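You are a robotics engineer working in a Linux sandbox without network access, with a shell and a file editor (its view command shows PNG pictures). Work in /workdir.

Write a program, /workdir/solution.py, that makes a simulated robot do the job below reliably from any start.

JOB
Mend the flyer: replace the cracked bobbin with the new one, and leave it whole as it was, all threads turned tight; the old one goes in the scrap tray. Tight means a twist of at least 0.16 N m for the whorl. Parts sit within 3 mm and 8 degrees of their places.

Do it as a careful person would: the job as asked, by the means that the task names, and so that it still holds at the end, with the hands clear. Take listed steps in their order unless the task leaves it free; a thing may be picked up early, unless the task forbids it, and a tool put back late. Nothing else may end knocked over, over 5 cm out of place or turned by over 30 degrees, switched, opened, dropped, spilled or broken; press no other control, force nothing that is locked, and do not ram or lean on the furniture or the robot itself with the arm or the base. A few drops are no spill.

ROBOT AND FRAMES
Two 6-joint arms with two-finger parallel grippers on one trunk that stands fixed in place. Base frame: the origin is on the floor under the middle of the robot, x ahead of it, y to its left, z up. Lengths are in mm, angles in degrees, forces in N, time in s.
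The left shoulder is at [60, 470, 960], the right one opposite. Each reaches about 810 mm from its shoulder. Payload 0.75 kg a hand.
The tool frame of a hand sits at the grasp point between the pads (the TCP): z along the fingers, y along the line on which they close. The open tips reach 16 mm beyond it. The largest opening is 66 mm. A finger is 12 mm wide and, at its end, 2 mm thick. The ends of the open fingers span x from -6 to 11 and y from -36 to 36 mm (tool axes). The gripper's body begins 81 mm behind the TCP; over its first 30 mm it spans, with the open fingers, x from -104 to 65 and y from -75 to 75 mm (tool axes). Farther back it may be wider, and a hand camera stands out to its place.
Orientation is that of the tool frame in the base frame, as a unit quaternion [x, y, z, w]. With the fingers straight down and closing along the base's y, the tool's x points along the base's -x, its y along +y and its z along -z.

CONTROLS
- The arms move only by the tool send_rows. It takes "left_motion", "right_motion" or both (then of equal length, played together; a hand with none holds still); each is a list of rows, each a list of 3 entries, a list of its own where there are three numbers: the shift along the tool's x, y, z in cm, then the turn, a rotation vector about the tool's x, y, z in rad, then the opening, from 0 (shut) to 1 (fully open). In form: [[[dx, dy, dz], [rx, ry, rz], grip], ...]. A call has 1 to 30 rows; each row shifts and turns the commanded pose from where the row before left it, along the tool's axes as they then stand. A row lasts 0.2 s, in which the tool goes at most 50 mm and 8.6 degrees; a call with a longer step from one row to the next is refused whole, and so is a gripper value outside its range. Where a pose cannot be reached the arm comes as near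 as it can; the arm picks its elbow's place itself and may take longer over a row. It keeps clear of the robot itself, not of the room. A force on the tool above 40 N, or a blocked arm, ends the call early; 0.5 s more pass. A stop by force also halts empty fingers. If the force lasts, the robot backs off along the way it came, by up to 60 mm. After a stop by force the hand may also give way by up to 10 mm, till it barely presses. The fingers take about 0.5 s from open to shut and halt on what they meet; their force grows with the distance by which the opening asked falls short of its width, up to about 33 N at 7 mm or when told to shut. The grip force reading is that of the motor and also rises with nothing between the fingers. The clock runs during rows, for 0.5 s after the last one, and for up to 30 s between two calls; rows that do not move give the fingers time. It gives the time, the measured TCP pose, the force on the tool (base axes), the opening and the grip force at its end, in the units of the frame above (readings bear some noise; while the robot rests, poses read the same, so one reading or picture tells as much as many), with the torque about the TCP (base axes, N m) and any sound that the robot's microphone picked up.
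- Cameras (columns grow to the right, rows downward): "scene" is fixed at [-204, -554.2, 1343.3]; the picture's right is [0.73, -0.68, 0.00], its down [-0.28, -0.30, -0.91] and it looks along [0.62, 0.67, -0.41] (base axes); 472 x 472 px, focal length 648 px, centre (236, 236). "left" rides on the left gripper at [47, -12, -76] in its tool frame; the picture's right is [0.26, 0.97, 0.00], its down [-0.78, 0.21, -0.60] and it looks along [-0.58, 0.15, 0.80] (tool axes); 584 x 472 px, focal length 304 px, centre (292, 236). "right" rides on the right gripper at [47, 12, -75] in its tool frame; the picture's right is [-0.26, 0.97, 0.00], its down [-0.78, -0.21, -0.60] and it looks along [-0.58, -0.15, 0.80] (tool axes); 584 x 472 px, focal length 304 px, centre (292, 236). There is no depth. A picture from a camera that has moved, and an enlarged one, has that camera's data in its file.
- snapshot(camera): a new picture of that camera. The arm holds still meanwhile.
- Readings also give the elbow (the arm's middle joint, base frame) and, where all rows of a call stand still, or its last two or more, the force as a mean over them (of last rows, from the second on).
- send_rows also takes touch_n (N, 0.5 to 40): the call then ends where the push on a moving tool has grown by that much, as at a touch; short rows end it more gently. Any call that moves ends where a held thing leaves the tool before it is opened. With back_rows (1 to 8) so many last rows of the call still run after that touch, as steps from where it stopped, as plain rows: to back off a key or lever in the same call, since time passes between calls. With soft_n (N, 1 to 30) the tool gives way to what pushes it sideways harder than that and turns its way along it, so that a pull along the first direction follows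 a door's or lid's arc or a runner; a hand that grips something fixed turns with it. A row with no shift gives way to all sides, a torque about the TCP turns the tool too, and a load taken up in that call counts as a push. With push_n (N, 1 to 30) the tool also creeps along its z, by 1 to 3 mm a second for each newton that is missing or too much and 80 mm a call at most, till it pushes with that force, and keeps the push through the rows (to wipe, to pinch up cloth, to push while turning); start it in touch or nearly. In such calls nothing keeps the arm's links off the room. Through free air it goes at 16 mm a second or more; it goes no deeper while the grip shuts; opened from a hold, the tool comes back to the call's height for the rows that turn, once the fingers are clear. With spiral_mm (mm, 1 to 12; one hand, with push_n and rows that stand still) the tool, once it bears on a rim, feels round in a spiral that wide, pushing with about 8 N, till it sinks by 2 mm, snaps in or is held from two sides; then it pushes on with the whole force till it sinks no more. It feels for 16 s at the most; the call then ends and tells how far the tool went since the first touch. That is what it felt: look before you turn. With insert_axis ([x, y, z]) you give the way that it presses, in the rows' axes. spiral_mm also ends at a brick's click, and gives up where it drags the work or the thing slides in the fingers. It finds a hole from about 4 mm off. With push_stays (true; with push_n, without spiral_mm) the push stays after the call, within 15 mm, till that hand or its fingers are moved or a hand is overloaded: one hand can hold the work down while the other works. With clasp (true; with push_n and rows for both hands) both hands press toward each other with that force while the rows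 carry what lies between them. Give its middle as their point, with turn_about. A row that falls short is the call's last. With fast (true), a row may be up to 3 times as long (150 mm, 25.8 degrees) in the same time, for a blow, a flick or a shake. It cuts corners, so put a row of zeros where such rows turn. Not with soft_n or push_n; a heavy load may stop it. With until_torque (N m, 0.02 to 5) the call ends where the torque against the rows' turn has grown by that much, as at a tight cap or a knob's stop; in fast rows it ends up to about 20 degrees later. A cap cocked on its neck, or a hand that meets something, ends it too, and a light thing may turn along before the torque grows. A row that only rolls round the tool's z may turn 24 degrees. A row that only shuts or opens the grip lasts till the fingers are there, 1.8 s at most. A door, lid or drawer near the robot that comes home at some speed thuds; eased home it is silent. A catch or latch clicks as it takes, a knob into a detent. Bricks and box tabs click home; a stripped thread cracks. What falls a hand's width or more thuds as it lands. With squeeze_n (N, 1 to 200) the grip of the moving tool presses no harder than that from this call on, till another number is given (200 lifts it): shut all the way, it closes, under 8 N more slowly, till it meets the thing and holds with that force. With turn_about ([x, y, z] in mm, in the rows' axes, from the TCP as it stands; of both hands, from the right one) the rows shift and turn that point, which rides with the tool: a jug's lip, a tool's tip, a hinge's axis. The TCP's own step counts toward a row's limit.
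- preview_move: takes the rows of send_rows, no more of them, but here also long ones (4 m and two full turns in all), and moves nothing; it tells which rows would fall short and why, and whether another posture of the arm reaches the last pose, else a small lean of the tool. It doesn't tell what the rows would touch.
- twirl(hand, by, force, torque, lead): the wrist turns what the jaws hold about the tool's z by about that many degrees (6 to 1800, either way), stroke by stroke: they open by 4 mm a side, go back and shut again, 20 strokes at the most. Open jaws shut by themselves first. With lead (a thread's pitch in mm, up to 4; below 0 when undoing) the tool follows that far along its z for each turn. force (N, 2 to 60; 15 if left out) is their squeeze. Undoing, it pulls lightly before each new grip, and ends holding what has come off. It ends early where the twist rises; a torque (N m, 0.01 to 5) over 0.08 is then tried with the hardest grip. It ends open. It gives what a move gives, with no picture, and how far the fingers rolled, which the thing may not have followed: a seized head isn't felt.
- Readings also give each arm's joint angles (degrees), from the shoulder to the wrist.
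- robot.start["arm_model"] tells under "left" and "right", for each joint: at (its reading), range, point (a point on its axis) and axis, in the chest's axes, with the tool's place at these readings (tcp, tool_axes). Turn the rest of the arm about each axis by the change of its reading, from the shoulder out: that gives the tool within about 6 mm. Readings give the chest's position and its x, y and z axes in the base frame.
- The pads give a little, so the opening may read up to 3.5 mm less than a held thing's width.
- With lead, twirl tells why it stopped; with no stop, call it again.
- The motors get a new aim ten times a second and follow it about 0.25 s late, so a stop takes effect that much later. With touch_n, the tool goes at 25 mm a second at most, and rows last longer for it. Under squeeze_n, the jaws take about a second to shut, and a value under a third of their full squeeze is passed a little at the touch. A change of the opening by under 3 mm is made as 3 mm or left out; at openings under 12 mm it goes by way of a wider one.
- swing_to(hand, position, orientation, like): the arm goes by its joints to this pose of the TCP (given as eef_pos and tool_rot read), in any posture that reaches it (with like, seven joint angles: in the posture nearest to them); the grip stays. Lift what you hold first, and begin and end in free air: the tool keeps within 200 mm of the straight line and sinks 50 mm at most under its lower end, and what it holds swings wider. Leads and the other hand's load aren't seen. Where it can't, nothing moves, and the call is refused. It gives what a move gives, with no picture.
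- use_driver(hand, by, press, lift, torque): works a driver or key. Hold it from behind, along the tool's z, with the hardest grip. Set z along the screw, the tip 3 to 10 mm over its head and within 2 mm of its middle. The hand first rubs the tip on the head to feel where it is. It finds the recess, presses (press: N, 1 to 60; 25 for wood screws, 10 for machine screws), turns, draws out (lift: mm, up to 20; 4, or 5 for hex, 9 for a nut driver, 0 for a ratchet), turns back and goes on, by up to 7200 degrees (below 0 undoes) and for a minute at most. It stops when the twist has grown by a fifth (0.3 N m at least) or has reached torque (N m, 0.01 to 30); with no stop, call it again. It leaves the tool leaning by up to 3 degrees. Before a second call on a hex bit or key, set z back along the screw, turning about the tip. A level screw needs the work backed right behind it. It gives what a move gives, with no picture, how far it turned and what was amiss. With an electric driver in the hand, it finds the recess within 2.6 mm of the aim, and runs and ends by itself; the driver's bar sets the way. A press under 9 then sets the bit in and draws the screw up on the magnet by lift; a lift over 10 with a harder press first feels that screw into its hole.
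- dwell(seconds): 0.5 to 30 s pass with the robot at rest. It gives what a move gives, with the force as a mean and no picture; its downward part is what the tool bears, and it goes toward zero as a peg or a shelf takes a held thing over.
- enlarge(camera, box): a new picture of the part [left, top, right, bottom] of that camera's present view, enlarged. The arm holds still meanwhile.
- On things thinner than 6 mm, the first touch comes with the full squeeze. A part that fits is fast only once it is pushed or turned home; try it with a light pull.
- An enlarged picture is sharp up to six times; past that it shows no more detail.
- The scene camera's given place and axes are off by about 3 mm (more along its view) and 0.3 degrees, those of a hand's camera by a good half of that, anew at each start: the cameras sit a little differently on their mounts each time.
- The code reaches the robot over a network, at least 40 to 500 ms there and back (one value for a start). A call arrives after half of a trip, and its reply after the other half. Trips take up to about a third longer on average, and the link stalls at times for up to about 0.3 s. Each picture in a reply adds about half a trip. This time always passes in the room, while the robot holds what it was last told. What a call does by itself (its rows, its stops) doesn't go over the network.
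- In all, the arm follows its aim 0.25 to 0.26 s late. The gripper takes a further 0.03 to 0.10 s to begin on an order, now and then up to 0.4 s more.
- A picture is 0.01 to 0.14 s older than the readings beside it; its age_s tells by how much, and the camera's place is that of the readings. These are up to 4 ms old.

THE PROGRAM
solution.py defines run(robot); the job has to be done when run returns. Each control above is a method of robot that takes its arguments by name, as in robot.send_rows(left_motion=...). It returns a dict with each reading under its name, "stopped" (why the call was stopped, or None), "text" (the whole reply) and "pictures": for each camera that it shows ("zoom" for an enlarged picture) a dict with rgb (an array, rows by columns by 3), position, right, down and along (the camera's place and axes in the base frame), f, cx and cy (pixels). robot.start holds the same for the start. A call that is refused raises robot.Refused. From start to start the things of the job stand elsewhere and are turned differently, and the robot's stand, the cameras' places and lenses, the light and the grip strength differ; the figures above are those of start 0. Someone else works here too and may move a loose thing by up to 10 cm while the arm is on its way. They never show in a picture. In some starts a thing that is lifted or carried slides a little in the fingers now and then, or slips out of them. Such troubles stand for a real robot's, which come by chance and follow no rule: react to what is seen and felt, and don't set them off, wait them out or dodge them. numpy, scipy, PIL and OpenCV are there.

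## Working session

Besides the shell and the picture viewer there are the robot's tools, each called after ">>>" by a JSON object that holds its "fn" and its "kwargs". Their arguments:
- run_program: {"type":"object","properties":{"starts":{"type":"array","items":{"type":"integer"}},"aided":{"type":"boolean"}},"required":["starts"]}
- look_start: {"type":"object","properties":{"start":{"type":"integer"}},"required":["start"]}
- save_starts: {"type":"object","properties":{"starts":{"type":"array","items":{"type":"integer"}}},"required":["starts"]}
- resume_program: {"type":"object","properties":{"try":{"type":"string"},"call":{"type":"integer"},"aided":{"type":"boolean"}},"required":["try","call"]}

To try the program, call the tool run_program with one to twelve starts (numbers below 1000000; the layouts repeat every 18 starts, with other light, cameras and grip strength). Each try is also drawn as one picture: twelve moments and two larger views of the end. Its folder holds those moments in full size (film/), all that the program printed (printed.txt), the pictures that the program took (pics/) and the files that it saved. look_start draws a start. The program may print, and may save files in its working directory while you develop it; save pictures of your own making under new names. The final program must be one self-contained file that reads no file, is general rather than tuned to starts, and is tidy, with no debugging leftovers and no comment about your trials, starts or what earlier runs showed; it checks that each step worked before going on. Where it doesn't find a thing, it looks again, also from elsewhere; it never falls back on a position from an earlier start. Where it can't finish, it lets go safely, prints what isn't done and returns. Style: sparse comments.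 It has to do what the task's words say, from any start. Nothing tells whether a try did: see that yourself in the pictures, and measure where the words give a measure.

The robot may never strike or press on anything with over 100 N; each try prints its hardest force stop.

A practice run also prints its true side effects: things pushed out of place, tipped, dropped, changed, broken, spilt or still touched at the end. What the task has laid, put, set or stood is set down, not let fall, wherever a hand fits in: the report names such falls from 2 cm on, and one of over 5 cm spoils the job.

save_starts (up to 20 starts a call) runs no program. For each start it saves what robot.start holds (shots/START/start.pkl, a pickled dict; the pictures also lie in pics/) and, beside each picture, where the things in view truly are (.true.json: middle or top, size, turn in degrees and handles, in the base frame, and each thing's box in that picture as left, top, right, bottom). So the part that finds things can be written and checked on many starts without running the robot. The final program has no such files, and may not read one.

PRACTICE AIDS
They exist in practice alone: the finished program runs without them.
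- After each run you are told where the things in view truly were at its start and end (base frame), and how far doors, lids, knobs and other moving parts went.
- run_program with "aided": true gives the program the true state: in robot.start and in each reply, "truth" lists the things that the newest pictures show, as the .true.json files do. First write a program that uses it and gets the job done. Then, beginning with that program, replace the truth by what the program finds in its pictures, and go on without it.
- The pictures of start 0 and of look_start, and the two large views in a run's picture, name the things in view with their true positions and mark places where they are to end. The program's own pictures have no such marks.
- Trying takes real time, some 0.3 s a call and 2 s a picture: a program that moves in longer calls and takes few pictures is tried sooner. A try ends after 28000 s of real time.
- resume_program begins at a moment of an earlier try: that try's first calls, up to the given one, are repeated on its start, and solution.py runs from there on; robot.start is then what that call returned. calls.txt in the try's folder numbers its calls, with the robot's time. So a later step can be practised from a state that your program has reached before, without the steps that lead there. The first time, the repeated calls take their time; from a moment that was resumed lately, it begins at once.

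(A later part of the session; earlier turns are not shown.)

>>> {"fn": "run_program", "kwargs": {"starts": [0,11,4], "aided": true}}

```text
start 0: the program crashed; ended at 14 s after 10 calls; force stops 0; side effects: none; picture: runs/025_start0/film.png
truly, at the start (base frame, mm): new bobbin middle [338.0, 13.0, 830.0], turned 169.0 degrees; leather collar middle [430.0, 60.0, 945.0], turned -90.0 degrees; whorl middle [430.0, 60.0, 963.0], turned -90.0 degrees; cracked bobbin middle [430.0, 60.0, 888.0], turned -90.0 degrees; scrap tray inside top [415.0, -105.0, 784.0], turned -90.0 degrees; scrap tray middle [415.0, -105.0, 795.0], turned -90.0 degrees; cake of yarn middle [480.0, -285.0, 807.0], turned -90.0 degrees; woven place mat middle [510.0, 374.0, 781.0], its own corners [[661.0, 318.0, 781.0], [660.0, 320.0, 783.0], [363.0, 322.0, 783.0], [361.0, 321.0, 781.0]], 52% lying open
truly, at the end (base frame, mm): new bobbin middle [338.0, 13.0, 830.0], turned 169.0 degrees; leather collar middle [430.0, 60.0, 945.0], turned -90.0 degrees; whorl middle [430.0, 60.0, 963.0], turned -90.0 degrees; cracked bobbin middle [430.0, 60.0, 888.0], turned -90.0 degrees; scrap tray inside top [415.0, -105.0, 784.0], turned -90.0 degrees; scrap tray middle [415.0, -105.0, 795.0], turned -90.0 degrees; cake of yarn middle [480.0, -285.0, 807.0], turned -90.0 degrees; yarn winder crank middle [650.0, -165.0, 882.0], turned to 0.0 degrees (shut 0.0, open 360.0); fifth handwork table drawer middle [501.0, -135.0, 655.0], slid to 0.0 (shut 0.0, open 340.0); woven place mat middle [510.0, 374.0, 781.0], its own corners [[661.0, 318.0, 781.0], [660.0, 320.0, 783.0], [363.0, 322.0, 783.0], [361.0, 321.0, 781.0]], 52% lying open; fourth handwork table drawer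 middle [501.0, 171.0, 655.0], slid to 0.0 (shut 0.0, open 340.0)
truly, parts that move: yarn winder crank turns from 0 (shut) to 360 (open) degrees: 0 at the start, 0 to 0 on the way, 0 at the end; fifth handwork table drawer slides from 0 (shut) to 340 (open) mm: 0 at the start, 0 to 0 on the way, 0 at the end; fourth handwork table drawer slides from 0 (shut) to 340 (open) mm: 0 at the start, 0 to 0 on the way, 0 at the end
[0 0s] ==== STEP 0 find the things
[0 0s] > survey 
[1 0s] f001_1 solids 1 score 0.85 p [ 0.73 -2.83 -1.96] d [ 0.73 -2.83 -1.96] rot [-0.  0.  0.]
[4 4s] f004_2 solids 1 score 0.90 p [ 3.22 -0.76 -0.2 ] d [ 3.22 -0.76 -0.2 ] rot [0. 0. 0.]
[8 8s] f008_3 solids 5 score 0.69 p [438.95  60.05 838.22] d [-1.09  0.03  0.22] rot [ 0. -0. -0.]
[8 8s] f008_4 solids 11 score 0.68 p [438.97  60.09 838.2 ] d [ 0.02  0.04 -0.02] rot [0.   0.   0.04]
Traceback (most recent call last):
  File "solution.py", line 4, in run
    dbg.main(robot)
    ~~~~~~~~^^^^^^^
  File "/workdir/dev/dbg.py", line 88, in main
    log('==== STEP',i,steps[i][0]); J.attempt(*steps[i][1:]); checkpoint('%d'%(i+1),J)
                                    ~~~~~~~~~^^^^^^^^^^^^^^^
  File "/workdir/dev/job.py", line 1142, in attempt
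    return step()
  File "/workdir/dev/dbg.py", line 68, in g
    try: r=f(s,*a,**k)
           ~^^^^^^^^^^
  File "/workdir/dev/job.py", line 808, in survey
    self.observe(far, True)
    ~~~~~~~~~~~~^^^^^^^^^^^
  File "/workdir/dev/job.py", line 699, in observe
    self.register(arm, first)
    ~~~~~~~~~~~~~^^^^^^^^^^^^
  File "/workdir/dev/job.py", line 749, in register
    view = self.look(arm.camera, self.flyer(corners(shape)), 3 * shift)
  File "/workdir/dev/job.py", line 722, in look
    view, arm = camera.look(points, margin), camera.arm
                ~~~~~~~~~~~^^^^^^^^^^^^^^^^
  File "/workdir/dev/job.py", line 414, in look
    arm.note(reply)
    ~~~~~~~~^^^^^^^
  File "/workdir/dev/job.py", line 446, in note
    self.read = Pose(reply[self.name + '_eef_pos'], Rotation.from_quat(reply[self.name + '_tool_rot']).as_matrix())
                     ~~~~~^^^^^^^^^^^^^^^^^^^^^^^^
KeyError: 'right_eef_pos'

start 11: the program crashed; ended at 15 s after 10 calls; force stops 0; side effects: none; picture: runs/025_start11/film.png
truly, at the start (base frame, mm): new bobbin middle [554.0, -11.0, 830.0], turned 122.0 degrees; leather collar middle [430.0, -90.0, 945.0], turned -90.0 degrees; whorl middle [430.0, -90.0, 963.0], turned -90.0 degrees; cracked bobbin middle [430.0, -90.0, 888.0], turned -90.0 degrees; scrap tray inside top [415.0, -255.0, 784.0], turned -90.0 degrees; scrap tray middle [415.0, -255.0, 795.0], turned -90.0 degrees; cake of yarn middle [480.0, -435.0, 807.0], turned -90.0 degrees; woven place mat middle [510.0, 224.0, 781.0], its own corners [[661.0, 168.0, 781.0], [660.0, 170.0, 783.0], [363.0, 172.0, 783.0], [361.0, 171.0, 781.0]], 52% lying open; yarn winder crank middle [650.0, -315.0, 882.0], turned to 0.0 degrees (shut 0.0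, open 360.0)
truly, at the end (base frame, mm): new bobbin middle [554.0, -11.0, 830.0], turned 122.0 degrees; leather collar middle [430.0, -90.0, 945.0], turned -90.0 degrees; whorl middle [430.0, -90.0, 963.0], turned -90.0 degrees; cracked bobbin middle [430.0, -90.0, 888.0], turned -90.0 degrees; scrap tray inside top [415.0, -255.0, 784.0], turned -90.0 degrees; woven place mat middle [510.0, 224.0, 781.0], its own corners [[661.0, 168.0, 781.0], [660.0, 170.0, 783.0], [363.0, 172.0, 783.0], [361.0, 171.0, 781.0]], 52% lying open; fourth handwork table drawer middle [501.0, 21.0, 655.0], slid to 0.0 (shut 0.0, open 340.0); scrap tray middle [415.0, -255.0, 795.0], turned -90.0 degrees; cake of yarn middle [480.0, -435.0, 807.0], turned -90.0 degrees; cake of yarn middle [440.0, -555.0, 807.0], turned -90.0 degrees; cone of yarn middle [710.0, 90.0, 871.0], turned -90.0 degrees; yarn winder crank middle [650.0, -315.0, 882.0], turned to 0.0 degrees (shut 0.0, open 360.0)
truly, parts that move: yarn winder crank turns from 0 (shut) to 360 (open) degrees: 0 at the start, 0 to 0 on the way, 0 at the end; fourth handwork table drawer slides from 0 (shut) to 340 (open) mm: 0 at the start, 0 to 0 on the way, 0 at the end
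[0 0s] ==== STEP 0 find the things
[0 0s] > survey 
[1 0s] f001_1 solids 1 score 0.92 p [-0.36 -0.3   0.75] d [-0.36 -0.3   0.75] rot [ 0. -0. -0.]
[4 5s] f004_2 solids 1 score 0.87 p [-1.87 -3.14  2.28] d [-1.87 -3.14  2.28] rot [-0. -0.  0.]
[8 8s] f008_3 solids 5 score 0.67 p [434.24 -87.67 842.11] d [-3.95 -9.92  4.11] rot [0. 0. 0.]
[8 8s] f008_4 solids 11 score 0.70 p [434.28 -87.54 842.07] d [ 0.04  0.13 -0.04] rot [ 0.    0.   -0.04]
Traceback (most recent call last):
  File "solution.py", line 4, in run
    dbg.main(robot)
    ~~~~~~~~^^^^^^^
  File "/workdir/dev/dbg.py", line 88, in main
    log('==== STEP',i,steps[i][0]); J.attempt(*steps[i][1:]); checkpoint('%d'%(i+1),J)
                                    ~~~~~~~~~^^^^^^^^^^^^^^^
  File "/workdir/dev/job.py", line 1142, in attempt
    return step()
  File "/workdir/dev/dbg.py", line 68, in g
    try: r=f(s,*a,**k)
           ~^^^^^^^^^^
  File "/workdir/dev/job.py", line 808, in survey
    self.observe(far, True)
    ~~~~~~~~~~~~^^^^^^^^^^^
  File "/workdir/dev/job.py", line 699, in observe
    self.register(arm, first)
    ~~~~~~~~~~~~~^^^^^^^^^^^^
  File "/workdir/dev/job.py", line 749, in register
    view = self.look(arm.camera, self.flyer(corners(shape)), 3 * shift)
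  File "/workdir/dev/job.py", line 722, in look
    view, arm = camera.look(points, margin), camera.arm
                ~~~~~~~~~~~^^^^^^^^^^^^^^^^
  File "/workdir/dev/job.py", line 414, in look
    arm.note(reply)
    ~~~~~~~~^^^^^^^
  File "/workdir/dev/job.py", line 446, in note
    self.read = Pose(reply[self.name + '_eef_pos'], Rotation.from_quat(reply[self.name + '_tool_rot']).as_matrix())
                     ~~~~~^^^^^^^^^^^^^^^^^^^^^^^^
KeyError: 'left_eef_pos'

start 4: the program crashed; ended at 15 s after 10 calls; force stops 0; side effects: none; picture: runs/025_start4/film.png
truly, at the start (base frame, mm): new bobbin middle [558.0, 207.0, 830.0], turned 14.0 degrees; leather collar middle [430.0, 160.0, 945.0], turned -90.0 degrees; whorl middle [430.0, 160.0, 963.0], turned -90.0 degrees; cracked bobbin middle [430.0, 160.0, 888.0], turned -90.0 degrees; scrap tray inside top [415.0, -5.0, 784.0], turned -90.0 degrees; scrap tray middle [415.0, -5.0, 795.0], turned -90.0 degrees; cake of yarn middle [480.0, -185.0, 807.0], turned -90.0 degrees; yarn winder crank middle [650.0, -65.0, 882.0], turned to 0.0 degrees (shut 0.0, open 360.0); cake of yarn middle [440.0, -305.0, 807.0], turned -90.0 degrees
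truly, at the end (base frame, mm): new bobbin middle [558.0, 207.0, 830.0], turned 14.0 degrees; leather collar middle [430.0, 160.0, 945.0], turned -90.0 degrees; whorl middle [430.0, 160.0, 963.0], turned -90.0 degrees; cracked bobbin middle [430.0, 160.0, 888.0], turned -90.0 degrees; scrap tray inside top [415.0, -5.0, 784.0], turned -90.0 degrees; scrap tray middle [415.0, -5.0, 795.0], turned -90.0 degrees; cake of yarn middle [480.0, -185.0, 807.0], turned -90.0 degrees; yarn winder crank middle [650.0, -65.0, 882.0], turned to 0.0 degrees (shut 0.0, open 360.0); fifth handwork table drawer middle [501.0, -35.0, 655.0], slid to 0.0 (shut 0.0, open 340.0); woven place mat middle [510.0, 474.0, 781.0], its own corners [[661.0, 418.0, 781.0], [660.0, 420.0, 783.0], [363.0, 422.0, 783.0], [361.0, 421.0, 781.0]], 52% lying open; fourth handwork table drawer middle [501.0, 271.0, 655.0], slid to 0.0 (shut 0.0, open 340.0)
truly, parts that move: yarn winder crank turns from 0 (shut) to 360 (open) degrees: 0 at the start, 0 to 0 on the way, 0 at the end; fifth handwork table drawer slides from 0 (shut) to 340 (open) mm: 0 at the start, 0 to 0 on the way, 0 at the end; fourth handwork table drawer slides from 0 (shut) to 340 (open) mm: 0 at the start, 0 to 0 on the way, 0 at the end
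[0 0s] ==== STEP 0 find the things
[0 0s] > survey 
[1 0s] f001_1 solids 1 score 0.87 p [-1.38  0.28 -0.96] d [-1.38  0.28 -0.96] rot [-0. -0.  0.]
[4 4s] f004_2 solids 1 score 0.74 p [ 0.84 -2.55 -2.18] d [ 0.84 -2.55 -2.18] rot [-0. -0.  0.]
[8 8s] f008_3 solids 5 score 0.66 p [430.4  152.04 842.38] d [  3.04 -10.7    4.38] rot [-0.  0.  0.]
[8 8s] f008_4 solids 11 score 0.72 p [430.39 151.94 842.42] d [-0.   -0.1   0.04] rot [-0.    0.    0.29]
Traceback (most recent call last):
  File "solution.py", line 4, in run
    dbg.main(robot)
    ~~~~~~~~^^^^^^^
  File "/workdir/dev/dbg.py", line 88, in main
    log('==== STEP',i,steps[i][0]); J.attempt(*steps[i][1:]); checkpoint('%d'%(i+1),J)
                                    ~~~~~~~~~^^^^^^^^^^^^^^^
  File "/workdir/dev/job.py", line 1142, in attempt
    return step()
  File "/workdir/dev/dbg.py", line 68, in g
    try: r=f(s,*a,**k)
           ~^^^^^^^^^^
  File "/workdir/dev/job.py", line 808, in survey
    self.observe(far, True)
    ~~~~~~~~~~~~^^^^^^^^^^^
  File "/workdir/dev/job.py", line 699, in observe
    self.register(arm, first)
    ~~~~~~~~~~~~~^^^^^^^^^^^^
  File "/workdir/dev/job.py", line 749, in register
    view = self.look(arm.camera, self.flyer(corners(shape)), 3 * shift)
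  File "/workdir/dev/job.py", line 722, in look
    view, arm = camera.look(points, margin), camera.arm
                ~~~~~~~~~~~^^^^^^^^^^^^^^^^
  File "/workdir/dev/job.py", line 414, in look
    arm.note(reply)
    ~~~~~~~~^^^^^^^
  File "/workdir/dev/job.py", line 446, in note
    self.read = Pose(reply[self.name + '_eef_pos'], Rotation.from_quat(reply[self.name + '_tool_rot']).as_matrix())
                     ~~~~~^^^^^^^^^^^^^^^^^^^^^^^^
KeyError: 'right_eef_pos'
```

```bash
cd /workdir && wc -l src/*.py dev/*.py && cat src/a_geometry.py src/b_shapes.py
```

```text
   171 src/a_geometry.py
    44 src/b_shapes.py
   205 src/c_vision.py
   201 src/d_arm.py
   197 src/e_job.py
   349 src/f_job.py
   109 dev/arm.py
    41 dev/ba.py
    58 dev/ba2.py
     2 dev/build.py
    17 dev/c1.py
    91 dev/dbg.py
    12 dev/f1.py
    21 dev/f2.py
    42 dev/f3.py
    16 dev/f4.py
  1167 dev/job.py
    23 dev/kin.py
    14 dev/models.py
    17 dev/mont.py
    67 dev/mot.py
    26 dev/prof.py
    10 dev/s1.py
    18 dev/t1.py
   153 dev/vis.py
  3071 total
"""Mend the flyer: swap the cracked bobbin for the new one and screw the whorl back on."""
from collections import namedtuple
from itertools import chain, product

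import cv2
import numpy as np
from scipy.spatial.transform import Rotation

UP = np.array([0., 0., 1.])


class Miss(Exception):
    """A step did not work."""


# ---------------------------------------------------------------- geometry

def unit(v):
    v = np.asarray(v, float)
    return v / np.linalg.norm(v, axis=-1, keepdims=True)


def turn(vector):
    return Rotation.from_rotvec(vector).as_matrix()


def rotvec(R):
    return Rotation.from_matrix(R).as_rotvec()


def spin(degrees):
    return turn(np.radians(degrees) * UP)


def between(a, b):
    """The least rotation that takes direction a to direction b."""
    axis = np.cross(a, b)
    return turn(unit(axis + 1e-12) * np.arctan2(np.linalg.norm(axis), np.dot(a, b)))


def angle(a, b):
    return np.degrees(np.arccos(np.clip(np.dot(a, b), -1, 1)))


def flat(v):
    return np.linalg.norm(np.asarray(v)[..., :2], axis=-1)


def grid(middle, reach, step):
    """Points on a level about the middle."""
    x, y = (np.arange(-round(r / step), round(r / step) + 1) * step for r in reach * np.ones(2))
    return middle + np.stack(np.meshgrid(x, y, 0., indexing='ij'), -1).reshape(-1, 3)


class Pose:
    def __init__(self, p=(0, 0, 0), R=np.eye(3)):
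        self.p, self.R = np.array(p, float), np.array(R, float)

    def __call__(self, points):
        return np.asarray(points, float) @ self.R.T + self.p

    def __matmul__(self, other):
        return Pose(self(other.p), self.R @ other.R)

    @property
    def axis(self):
        return self.R[:, 2]

    def inverse(self):
        return Pose(-self.p @ self.R, self.R.T)

    def moved(self, by):
        return Pose(self.p + by, self.R)

    def raised(self, by):
        return self.moved(by * self.axis)

    def towards(self, other, share):
        return Pose(self.p + share * (other.p - self.p), turn(share * rotvec(other.R @ self.R.T)) @ self.R)

    def angle_to(self, other):
        return np.degrees(np.linalg.norm(rotvec(other.R @ self.R.T)))


def pointing(point, tilt, out, up):
    """A tool pose whose fingers point against up, tilted toward out."""
    c, s = np.cos(np.radians(tilt)), np.sin(np.radians(tilt))
    x, z = -c * out - s * up, s * out - c * up
    return Pose(point, np.c_[x, np.cross(z, x), z])


class Lathe:
    """A turned solid, given by (radius, height, whether that corner shows as an edge)."""

    def __init__(self, profile, at=(0, 0, 0)):
        self.profile, self.at = np.array(profile, float), np.array(at, float)

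    def moved(self, by):
        return Lathe(self.profile, self.at + by)

    def corners(self):
        a = np.linspace(0, 2 * np.pi, 16, endpoint=False)
        return np.vstack([np.c_[r * np.cos(a), r * np.sin(a), z + 0 * a] for r, z, _ in self.profile]) + self.at

    def outline(self, eye, gap):
        eye = eye - self.at
        points, tangents = [], []
        for k, (r, z, edge) in enumerate(self.profile):
            if edge and r > 0:
                a = np.linspace(0, 2 * np.pi, max(10, int(2 * np.pi * r / gap)), endpoint=False) + k
                points.append(np.c_[r * np.cos(a), r * np.sin(a), z + 0 * a])
                tangents.append(np.c_[-np.sin(a), np.cos(a), 0 * a])
        for (r0, z0, _), (r1, z1, _) in zip(self.profile, self.profile[1:]):
            if z1 - z0 < 1:
                continue
            cosine = (r0 + (r1 - r0) / (z1 - z0) * (eye[2] - z0)) / max(flat(eye), 1e-6)
            if abs(cosine) < .95:
                for a in np.arctan2(eye[1], eye[0]) + np.array([1, -1]) * np.arccos(cosine):
                    out = np.array([np.cos(a), np.sin(a), 0])
                    line = Wire([(r0 * out + z0 * UP, r1 * out + z1 * UP)]).outline(eye, gap)
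                    points.append(line[0])
                    tangents.append(line[1])
        return np.vstack(points) + self.at, np.vstack(tangents)

    def hides(self, eye, points):
        o, d = eye - self.at, points - eye
        end = 1 - .8 / np.linalg.norm(d, axis=1)
        hit = np.zeros(len(d), bool)
        with np.errstate(all='ignore'):
            for (r0, z0, _), (r1, z1, _) in zip(self.profile, self.profile[1:]):
                if abs(z1 - z0) < 1e-3:
                    t = (z0 - o[2]) / d[:, 2]
                    r = flat(o + t[:, None] * d)
                    hit |= (t > 0) & (t < end) & (r > min(r0, r1)) & (r < max(r0, r1) - .05)
                    continue
                slope = (r1 - r0) / (z1 - z0)
                g = r0 - .05 + slope * (o[2] - z0)
                a = flat(d) ** 2 - (slope * d[:, 2]) ** 2
                b = d[:, :2] @ o[:2] - g * slope * d[:, 2]
                root = np.sqrt(b * b - a * (o[:2] @ o[:2] - g * g))
                for t in ((-b - root) / a, (-b + root) / a):
                    z = o[2] + t * d[:, 2]
                    hit |= (t > 0) & (t < end) & (z >= min(z0, z1)) & (z <= max(z0, z1))
        return hit


class Wire:
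    """Straight edges, given by their ends."""

    def __init__(self, edges):
        self.edges = np.array(edges, float)

    def corners(self):
        return self.edges.reshape(-1, 3)

    def outline(self, eye, gap):
        points, tangents = [], []
        for a, b in self.edges:
            n = max(1, int(np.linalg.norm(b - a) / gap))
            points.append(a + (np.arange(n)[:, None] + .5) / n * (b - a))
            tangents.append(np.tile(unit(b - a), (n, 1)))
        return np.vstack(points), np.vstack(tangents)

    def hides(self, eye, points):
        return np.zeros(len(points), bool)


def corners(shape):
    return np.vstack([solid.corners() for solid in shape])


# ---------------------------------------------------------------- shapes (mm)

def mirrored(half, height):
    return Lathe(half + [(r, height - z, edge) for r, z, edge in half[::-1]] + [(*half[0][:2], 0)])


BOBBIN = mirrored([(4.2, 1.5, 1), (5.65, 0, 1), (26.95, 0, 1), (27.95, 1, 1), (27.95, 4, 1), (26.2, 6, 1),
                   (27.95, 8, 1), (27.95, 11, 1), (9.4, 14, 1)], 100)
COLLAR = mirrored([(4.33, 1.55, 1), (5.75, 0, 1), (12, 0, 1), (13, 1, 1)], 14)
WHORL = Lathe([(0, 0, 0), (19, 0, 1), (23, 2.4, 1), (23, 5.4, 1), (20.3, 7.9, 1), (23, 10.4, 1), (23, 14.4, 1),
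               (18.4, 18, 0), (0, 20, 0)])

# The flyer's frame has its origin where the bobbin sits, and its two arms along y.
BLOCK, SPINDLE = 58., 127.
FLYER = ([Lathe([(4, 0, 1), (4, SPINDLE - 1, 0), (3, SPINDLE, 1), (0, SPINDLE, 0)]),
          Lathe([(0, -23, 0), (13.3, -23, 0), (16.4, -11, 1), (11, 0, 1), (0, 0, 0)])]
         + [Lathe([(0, 14, 0), (6.37, 14, 0), (6.37, 80, 1), (0, 80, 0)], (0, y, 0)) for y in (-47, 47)]
         + [Lathe([(3.4, 0, 1), (0, .5, 0)], (x, y, -32.4)) for x in (-24.5, 24.5) for y in (-40, 40)])
TRAY_FLOOR, TRAY_RIM = 4., 30.
TIP, PAD = 16., 2.5


def finger_edges(width):
    edges = []
    for side in (-1, 1):
        inner, outer = (-1.1, side * width / 2, 15.4), (8.4, side * width / 2, 15.4)
        edges += [(inner, outer), (inner, (-21.2, side * (width / 2 + 5.5), -40)),
                  ((8.4, side * (width / 2 + 3), 15.4), (15.6, side * (width / 2 + 18.3), -20))]
    return Wire(edges)


def finger_hull(width, side):
    return np.array([(x, side * (width / 2 + y), z) for z, xs, thick in ((16.5, (-2, 9), 3), (-60, (-26, 23), 40))
                     for x in xs for y in (0, thick)])


def hand_points(width):
    """Points on the fingers, the gripper's body and the camera."""
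    fingers = [(1 - t) * hull[:4] + t * hull[4:] for hull in (finger_hull(width, -1), finger_hull(width, 1))
               for t in np.linspace(0, 1, 5)]
    body = [grid(np.array([-20, 0, z]), np.array([85, 75]), 25) * [1.12, 1, 1] for z in (-81, -111)]
    return np.vstack(fingers + body + [grid(np.array([60, 0, -65]), 25, 25)])
```

```bash
cd /workdir && cat src/c_vision.py src/d_arm.py
```

```text
# ---------------------------------------------------------------- vision

Fit = namedtuple('Fit', 'pose score')


class View:
    """A picture with its camera."""

    def __init__(self, picture, correction=Pose()):
        self.rgb = np.asarray(picture['rgb'], np.uint8)
        self.eye = correction(picture['position'])
        self.axes = Rotation.from_matrix([picture[k] for k in ('right', 'down', 'along')]).as_matrix() @ correction.R.T
        self.f, self.centre = picture['f'], np.array([picture['cx'], picture['cy']]) - .5
        self.size = np.array(self.rgb.shape[1::-1])
        self.image = cv2.GaussianBlur(16 * np.sqrt(self.rgb.astype(np.float32) + 6), (0, 0), .8)
        self.free = np.ones(self.rgb.shape[:2], np.uint8)
        self.maps = {}

    def depth(self, points):
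        return (points - self.eye) @ self.axes[2]

    def project(self, points):
        d = (points - self.eye) @ self.axes.T
        return self.centre + self.f * d[..., :2] / np.maximum(d[..., 2:], 1)

    def pixel(self, point):
        """The size of a pixel there, in mm."""
        return max(self.depth(point), 20.) / self.f

    def cover(self, points):
        """Marks what lies behind these points' hull as unseen."""
        hull = cv2.convexHull(np.clip(self.project(points), -2e4, 2e4).astype(np.int32))
        cv2.fillConvexPoly(self.free, hull, 0)
        cv2.polylines(self.free, [hull], True, 0, int(np.clip(self.f / 50, 3, 30)))

    def sample(self, image, points):
        at = np.clip(np.rint(self.project(points)), 0, self.size - 1).astype(int)
        return image[at[..., 1], at[..., 0]]

    def sees(self, points):
        uv = self.project(points)
        inside = ((uv > 3) & (uv < self.size - 4)).all(-1) & (self.depth(points) > 5)
        return inside & (self.sample(self.free, points) > 0)

    def colour(self, points):
        """Hue (degrees, red being 0), saturation and brightness at these points."""
        rgb = np.float32(self.sample(cv2.blur(self.rgb, (3, 3)), points)) / 255
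        h, s, v = cv2.cvtColor(rgb.reshape(1, -1, 3), cv2.COLOR_RGB2HSV)[0].T.reshape(3, *points.shape[:-1])
        return (h + 60) % 360 - 60, s, v

    def contour(self, shape, pose, gap, whole=False):
        """Points and tangents of the shape's visible edges, in its own frame."""
        eye = pose.inverse()(self.eye)
        points, tangents = (np.vstack(c) for c in zip(*(solid.outline(eye, gap) for solid in shape)))
        seen = self.sees(pose(points)) | whole
        for solid in shape:
            seen[seen] = ~solid.hides(eye, points[seen])
        return points[seen], tangents[seen]

    def nearness(self, blur):
        """For each of 12 directions, how near each pixel is to an edge that faces that way."""
        shrink = max(1, int(blur / 1.5))
        if shrink not in self.maps:
            image = cv2.GaussianBlur(self.image, (0, 0), .45 * shrink)[::shrink, ::shrink] if shrink > 1 else self.image
            gx, gy = (cv2.Sobel(image, cv2.CV_32F, *order, scale=1 / 8) for order in ((1, 0), (0, 1)))
            c, s = (gx * gx - gy * gy).sum(2), 2 * (gx * gy).sum(2)
            size, way = np.sqrt(np.hypot(c, s)), np.arctan2(s, c) / 2
            low = max(3., 2 * np.median(size))
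            edge = cv2.Canny(*((20 * size * f(way)).astype(np.int16) for f in (np.cos, np.sin)), 20 * low, 35 * low,
                             L2gradient=True) > 0
            facing = [edge & (np.cos(2 * way - k * np.pi / 6) > .8) for k in range(12)]
            self.maps[shrink] = shrink * np.array([cv2.distanceTransform(np.uint8(~e), cv2.DIST_L2, 3) for e in facing])
        near = np.exp(-.5 * (self.maps[shrink] / blur) ** 2)
        near -= .7 * np.array([cv2.blur(m, (int(12 * blur / shrink),) * 2) for m in near])
        return np.pad(near * self.free[::shrink, ::shrink], ((0, 0), (1, 1), (1, 1))), shrink

    def rate(self, points, tangents, Rs, ps, near, shrink):
        """How well a contour lies on the picture's edges, for many poses at once."""
        rates = []
        for i in range(0, len(ps), 2000):
            A = np.float32(self.axes @ Rs[i:i + 2000])
            X = A @ np.float32(points.T) + np.float32((ps[i:i + 2000] - self.eye) @ self.axes.T)[:, :, None]
            T = A @ np.float32(tangents.T)
            u, v = X[:, 0] / X[:, 2], X[:, 1] / X[:, 2]
            way = np.rint(np.arctan2(u * T[:, 2] - T[:, 0], T[:, 1] - v * T[:, 2]) * (12 / np.pi)).astype(int) % 12
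            col = np.clip((u * self.f + self.centre[0]) / shrink + 1.5, 0, near.shape[2] - 1).astype(int)
            row = np.clip((v * self.f + self.centre[1]) / shrink + 1.5, 0, near.shape[1] - 1).astype(int)
            rates.append(near[way, row, col].mean(1))
        return np.concatenate(rates)

    def edges(self, uv, normals, reach):
        """Distance along each normal to the best edge within reach, and that edge's weight."""
        steps = np.arange(-reach - 1.5, reach + 1.6, .5)
        line = 0
        for side in (-1.5, 0, 1.5):
            at = np.float32((uv + side * normals[:, ::-1] * [1, -1])[:, None] + steps[:, None] * normals[:, None])
            line += cv2.remap(self.image, at[..., 0], at[..., 1], cv2.INTER_CUBIC, borderMode=cv2.BORDER_REPLICATE) / 3
        slope = np.linalg.norm(line[:, 2:] - line[:, :-2], axis=2)
        before, peak, after = slope[:, :-2], slope[:, 1:-1], slope[:, 2:]
        at = steps[2:-2] + .25 * (before - after) / np.minimum(before - 2 * peak + after, -1e-6)
        weight = np.where((peak > before) & (peak >= after) & (peak > 2.5), peak ** 2 / (peak ** 2 + 36), 0)
        best = np.arange(len(uv)), np.argmax(weight * np.exp(-2 * (at / reach) ** 2), 1)
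        return np.where(weight[best] > 0, at[best], 0), weight[best]

    def refine(self, shape, pose, prior, slack, reach):
        stiffness = np.diag(1 / slack ** 2)
        for reach in (reach, reach, reach / 2 + 1, 2, 2, 1.5):
            points, tangents = self.contour(shape, pose, 4 * self.pixel(pose.p))
            if len(points) < 15:
                return Fit(pose, 0.)
            X = pose(points)
            uv = self.project(X)
            normals = unit((self.project(pose(points + .05 * tangents)) - uv)[:, ::-1] * [1, -1] + 1e-12)
            off, weight = self.edges(uv, normals, reach)
            G = np.stack([((self.project(X + .1 * a) - uv) * normals).sum(1) / .1 for a in np.eye(3)], 1)
            J = np.c_[G, np.cross(X - pose.p, G)]
            x, back = np.zeros(6), np.r_[prior.p - pose.p, rotvec(prior.R @ pose.R.T)]
            for _ in range(5):
                k = weight / (1 + ((off - J @ x) / (.3 * reach)) ** 2) ** 2
                x = np.linalg.solve((J.T * k) @ J + stiffness, (J.T * k) @ off + stiffness @ back)
            pose = Pose(pose.p + x[:3], turn(x[3:]) @ pose.R)
        return Fit(pose, float(np.mean(weight * np.exp(-.5 * ((off - J @ x) / .7) ** 2))))

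    def fit(self, shape, guess, shift, tilt, yaw=0., pivot=None):
        """Finds a shape near a guess that is good to about shift (mm), tilt and yaw (degrees)."""
        rng = np.random.default_rng(0)
        pixel = self.pixel(guess(corners(shape).mean(0)))
        pivot = guess.p if pivot is None else pivot
        points, tangents = self.contour(shape, guess, 2 * pixel)
        if len(points) < 15:
            return Fit(guess, 0.)
        some = rng.permutation(len(points))[:200]
        slack = np.r_[np.ones(3) * shift, np.radians([tilt, tilt, yaw]) + 1e-5]

        def poses(x):
            Q = turn(x[:, 3:])
            return Q @ guess.R, pivot + Q @ (guess.p - pivot) + x[:, :3]

        x = rng.normal(size=(12000, 6)) * slack
        for blur in (2., 1.4, 1., .7, .5):
            rates = self.rate(points[some], tangents[some], *poses(x), *self.nearness(max(1., blur / pixel)))
            best = x[np.argsort(.004 * ((x / slack) ** 2).sum(1) - rates)[:100]]
            x = np.repeat(best, 20, 0)
            x += rng.normal(size=x.shape) * np.minimum(slack / 2, blur * np.array([.7, .7, .7, .015, .015, .015]))
            x[:, :3] += rng.normal(size=(len(x), 1)) * min(blur, slack[:3].min() / 3) * unit(guess.p - self.eye)
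            x = np.vstack([best, x])
        tried, fits = [], []
        for x, R, p in zip(best, *poses(best)):
            if len(tried) < 4 and all(np.linalg.norm((x - other) * [1, 1, 1, 60, 60, 40]) > 2.5 for other in tried):
                tried.append(x)
                fits.append(self.refine(shape, Pose(p, R), guess, slack, max(2., 1 / pixel)))
        return max(fits, key=lambda fit: fit.score)

    def scan(self, shape, rests, middle, reach):
        """The likeliest poses of a shape within reach of a point, given how it may rest on that level."""
        rng, maps, found = np.random.default_rng(0), self.nearness(1.5), []
        cells = grid(middle, reach, 80)
        for cell in cells[self.sees(cells) | (len(cells) < 30) & (self.depth(cells) > 50)]:
            pixel = self.pixel(cell)
            places = grid(cell, 40, max(1., 1.5 * pixel))
            for rest in rests:
                points, tangents = self.contour(shape, rest.moved(cell), 1.5 * pixel, True)
                some = rng.permutation(len(points))[:150]
                rates = self.rate(points[some], tangents[some], rest.R + np.zeros((len(places), 1, 1)), places + rest.p,
                                  *maps)
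                found.append(Fit(rest.moved(places[rates.argmax()]), rates.max()))
        return sorted(found, key=lambda fit: -fit.score)


class Camera:
    def __init__(self, robot, name, arm=None):
        self.robot, self.name, self.arm = robot, name, arm
        self.mount = np.zeros(3)
        self.first = View(robot.start['pictures'][name], arm.read.inverse() if arm else Pose())

    def calibrate(self):
        """Finds how the camera sits on the hand from where the open fingers show."""
        view = View(self.robot.snapshot(camera=self.name)['pictures'][self.name], self.arm.read.inverse())
        fit = view.fit([finger_edges(self.arm.width)], Pose(), 1.8, 0)
        if fit.score > .6:
            self.mount = -fit.pose.p

    def look(self, points=None, margin=0.):
        """A new picture, enlarged about the points if there are any."""
        arm, size = self.arm, self.first.size
        if points is None:
            reply = self.robot.snapshot(camera=self.name)
        else:
            ways = margin * np.vstack([np.eye(3), -np.eye(3)])
            place = arm.pose @ Pose(self.mount) if arm else Pose()
            uv = np.vstack([self.first.project(place.inverse()(points + way)) for way in ways])
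            low, high = np.clip(uv.min(0), 0, size), np.clip(uv.max(0), 0, size)
            half = size / 2 * np.clip(((high - low) / size).max(), 1 / 6, 1)
            middle = np.clip((low + high) / 2, half, size - half)
            reply = self.robot.enlarge(camera=self.name, box=[int(v) for v in (*(middle - half), *(middle + half))])
        picture, = reply['pictures'].values()
        if not arm:
            return View(picture)
        arm.note(reply)
        view = View(picture, arm.pose @ Pose(self.mount) @ arm.read.inverse())
        for side in (-1, 1):
            view.cover(arm.pose(finger_hull(arm.width, side)))
        return view


# ---------------------------------------------------------------- arms

class Arm:
    """One arm. Its readings are off by a turn about the wrist and a shift, which pose makes up for."""
    JOINTS = [0, 1, 3, 4, 5, 6]
    SIGNS = np.array([1, 1, 1, 1, 1, -1])
    LOW, HIGH = np.array([-170, -100, 11, -170, -100, -172]), np.array([170, 68, 170, 170, 124, 172])
    FRICTION = np.array([.15, .95, .42, .25, .3, .25])  # degrees by which a moving joint trails
    OPEN, WRIST, LENGTH, SQUEEZE = 66., 200., 599., 40

    def __init__(self, robot, name):
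        self.robot, self.name = robot, name
        model, chest = robot.start['arm_model'][name], np.array(robot.start['chest position'])
        self.zero = np.array(model['at'])[self.JOINTS] * self.SIGNS
        self.points = np.array(model['point'])[self.JOINTS] + chest
        self.axes = unit(np.array(model['axis'])[self.JOINTS]) * self.SIGNS[:, None]
        self.tool = Pose(model['tcp'] + chest, Rotation.from_matrix(np.array(model['tool_axes']).T).as_matrix())
        self.shoulder, self.error = self.points[1], Pose()
        self.note(robot.start)
        self.command, self.opening = self.forward(self.q + self.sag(self.q))[0], 1.
        self.camera = Camera(robot, name, self)
        self.load, self.grip = None, None

    def note(self, reply):
        self.reply = reply
        self.read = Pose(reply[self.name + '_eef_pos'], Rotation.from_quat(reply[self.name + '_tool_rot']).as_matrix())
        self.q = self.inverse(self.read, np.array(reply[self.name + '_joint angles'])[self.JOINTS] * self.SIGNS)
        self.width = reply[self.name + '_grip_width']
        self.twist = -float(np.array(reply[self.name + '_ft_torque']) @ self.read.axis)

    @property
    def pose(self):
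        return Pose(self.read.raised(-self.WRIST).p + self.error.p, self.error.R @ self.read.R).raised(self.WRIST)

    def told(self, pose):
        """What the readings say when the tool is at that pose."""
        return Pose(pose.raised(-self.WRIST).p - self.error.p, self.error.R.T @ pose.R).raised(self.WRIST)

    def correct(self, pose):
        """Takes note that the tool is truly at that pose."""
        self.error = Pose(pose.raised(-self.WRIST).p - self.read.raised(-self.WRIST).p, pose.R @ self.read.R.T)

    def forward(self, q):
        """The tool's pose as read, and its Jacobian (per degree)."""
        link, axes, points = Pose(), [], []
        for axis, point, Q in zip(self.axes, self.points, turn(self.axes * np.radians(q - self.zero)[:, None])):
            axes.append(link.R @ axis)
            points.append(link(point))
            link = link @ Pose(point - Q @ point, Q)
        pose = link @ self.tool
        return pose, np.radians(np.vstack([np.cross(axes, pose.p - points).T, np.transpose(axes)]))

    def inverse(self, goal, q):
        q, scale = np.array(q, float), np.array([1, 1, 1, 200, 200, 200])
        for _ in range(60):
            pose, J = self.forward(q)
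            error, J = np.r_[goal.p - pose.p, rotvec(goal.R @ pose.R.T)] * scale, J * scale[:, None]
            if np.abs(error).max() < .005:
                break
            step = np.linalg.solve(J.T @ J + .003 * np.eye(6), J.T @ error)
            q += step * min(1, 10 / np.abs(step).max())
            q[2] = max(q[2], 11.6)
        return q

    def sag(self, q):
        wrist = self.forward(q)[0].raised(-self.WRIST).p
        return np.array([0, -.0026 * flat(wrist - self.shoulder), -.45, 0, 0, 0])

    def outward(self, point):
        return unit((point - self.shoulder) * [1, 1, 0])

    def frame(self, point, tilt=0., swing=0.):
        """The pose at a point with the fingers down, tilted away from the shoulder and swung about the vertical."""
        return pointing(point, tilt, spin(swing) @ self.outward(point), UP)

    def spare(self, pose):
        """How much reach the arm has left at that pose."""
        return self.LENGTH - np.linalg.norm(self.told(pose).raised(-self.WRIST).p - self.shoulder)

    def reaches(self, pose):
        if self.spare(pose) < 0:
            return False
        q = self.inverse(self.told(pose), [self.q[0], 10, 80, 0, 70, 0])
        return bool((q > self.LOW).all() and (q < self.HIGH).all() and abs(q[3]) < 100 and q[4] > 12)

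    def reachable(self, pose, point=np.zeros(3)):
        """The pose, leaned about a point of the tool as far as the arm's length demands."""
        pivot = pose(point)
        for _ in range(40):
            if self.spare(pose) > -.05:
                return pose
            way = unit(np.cross(pose.axis, pose.p - self.shoulder))
            Q = turn(way * min(.05, -self.spare(pose) / self.WRIST))
            pose = Pose(pivot + Q @ (pose.p - pivot), Q @ pose.R)
        raise Miss(f"{np.round(pivot)} is out of the {self.name} arm's reach")

    def rows(self, goal, step=45.):
        twist = rotvec(self.command.R.T @ goal.R)
        shift = goal.p - self.command.p
        n = int(max(1, np.ceil(np.linalg.norm(shift) / step), np.ceil(np.degrees(np.linalg.norm(twist)) / 8)))
        rows = [[list(shift @ self.command.R @ turn(twist * i / n) / n / 10), list(twist / n), self.opening]
                for i in range(n)]
        self.command = goal
        return rows

    def still(self, n=1):
        return [[[0, 0, 0], [0, 0, 0], self.opening]] * n

    def play(self, rows, **options):
        """Plays rows; tells whether they ended on the torque asked for."""
        for i in range(0, len(rows), 30):
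            self.note(self.robot.send_rows(**{self.name + '_motion': rows[i:i + 30]}, **options))
            why = self.reply['stopped']
            if why:
                self.command = self.read
                self.relax()
                if 'until_torque' not in options:
                    raise Miss(f'the {self.name} arm stopped: {why}')
                return True
        return False

    def aim(self, q, lead=0.):
        """Rows that make the joints come to rest at q."""
        return self.rows(self.forward(np.clip(q + self.sag(q) + lead, self.LOW + [0, 0, 2, 0, 0, 0], self.HIGH))[0])

    def relax(self, down=0.):
        """Takes the strain off the arm, but for a light push down."""
        q = self.inverse(self.told(self.reachable(self.pose.moved(-down * UP))), self.q) if down else self.q
        self.note(self.robot.send_rows(**{self.name + '_motion': self.aim(q)[:30]}))

    def follow(self, path, extra=0., hold=False):
        """Goes through joint positions, leading each joint by its friction."""
        rows, last = [], self.q
        for q in path:
            rows += self.aim(q, np.sign(q - last) * (np.abs(q - last) > .04) * (self.FRICTION + extra))
            last = q
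        self.play(rows + self.still(2) + ([] if hold else self.aim(last)))

    def line(self, *goals, step=25., **options):
        path, pose, q = [], self.pose, self.q
        for goal in goals:
            n = int(max(1, np.ceil(np.linalg.norm(goal.p - pose.p) / step), np.ceil(pose.angle_to(goal) / 6)))
            for i in range(n):
                q = self.inverse(self.told(self.reachable(pose.towards(goal, (i + 1) / n))), q)
                path.append(q)
            pose = goal
        self.follow(path, **options)

    def lower(self, goal, point=np.zeros(3)):
        """Goes down onto something that the tool meets at the goal, and rests on it."""
        beyond = np.interp(self.spare(goal), (30, 150), (5, 2.5))
        self.line(self.reachable(goal.moved(-beyond * UP), point), step=6, hold=True)
        self.relax(beyond / 2)

    def settle(self, goal, across=.8, along=3., point=np.zeros(3), tries=5):
        """Brings a point of the tool to where the goal pose has it."""
        goal, extra = self.reachable(goal, point), np.zeros((2, 6))
        for attempt in range(tries + 1):
            error, turned = self.told(goal)(point) - self.read(point), self.pose.angle_to(goal)
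            if flat(error) < across and abs(error[2]) < along and turned < 1.2:
                return True
            if attempt == tries:
                return False
            if flat(error) > 4 or abs(error[2]) > 8 or turned > 1:
                self.line(goal)
                continue
            J = self.forward(self.q)[1]
            J = J[:3] + np.cross(J[3:].T, self.read.R @ point).T
            error[2] *= abs(error[2]) > along / 2
            q, start = self.q.copy(), self.q
            q[[0, 1, 4]] += np.linalg.solve(J[:, [0, 1, 4]], error)
            side = (q > start).astype(int), np.arange(6)
            self.follow([q], extra[side])
            extra[side] += np.clip((q - self.q) * np.sign(q - start), -.3, .4)

    def sync(self):
        """Makes the commanded pose known, by a move to where the tool is."""
        self.command = self.forward(self.q + self.sag(self.q))[0]
        try:
            self.note(self.robot.swing_to(hand=self.name, position=list(self.command.p),
                                          orientation=list(Rotation.from_matrix(self.command.R).as_quat()),
                                          like=list(self.reply[self.name + '_joint angles'])))
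        except self.robot.Refused:
            pass

    def roll(self, to, step=22., **options):
        """Turns the last joint to an angle."""
        by = to - self.inverse(self.command, self.q)[5]
        n = int(max(1, np.ceil(abs(by) / step)))
        self.command = self.command @ Pose(R=spin(by))
        return self.play([[[0, 0, 0], [0, 0, np.radians(by) / n], self.opening]] * n, **options)

    def open(self, width=OPEN):
        self.opening, self.load = min(1., width / self.OPEN), None
        self.play(self.still())

    def shut(self):
        self.opening = 0.
        self.play(self.still(), squeeze_n=self.SQUEEZE)
```

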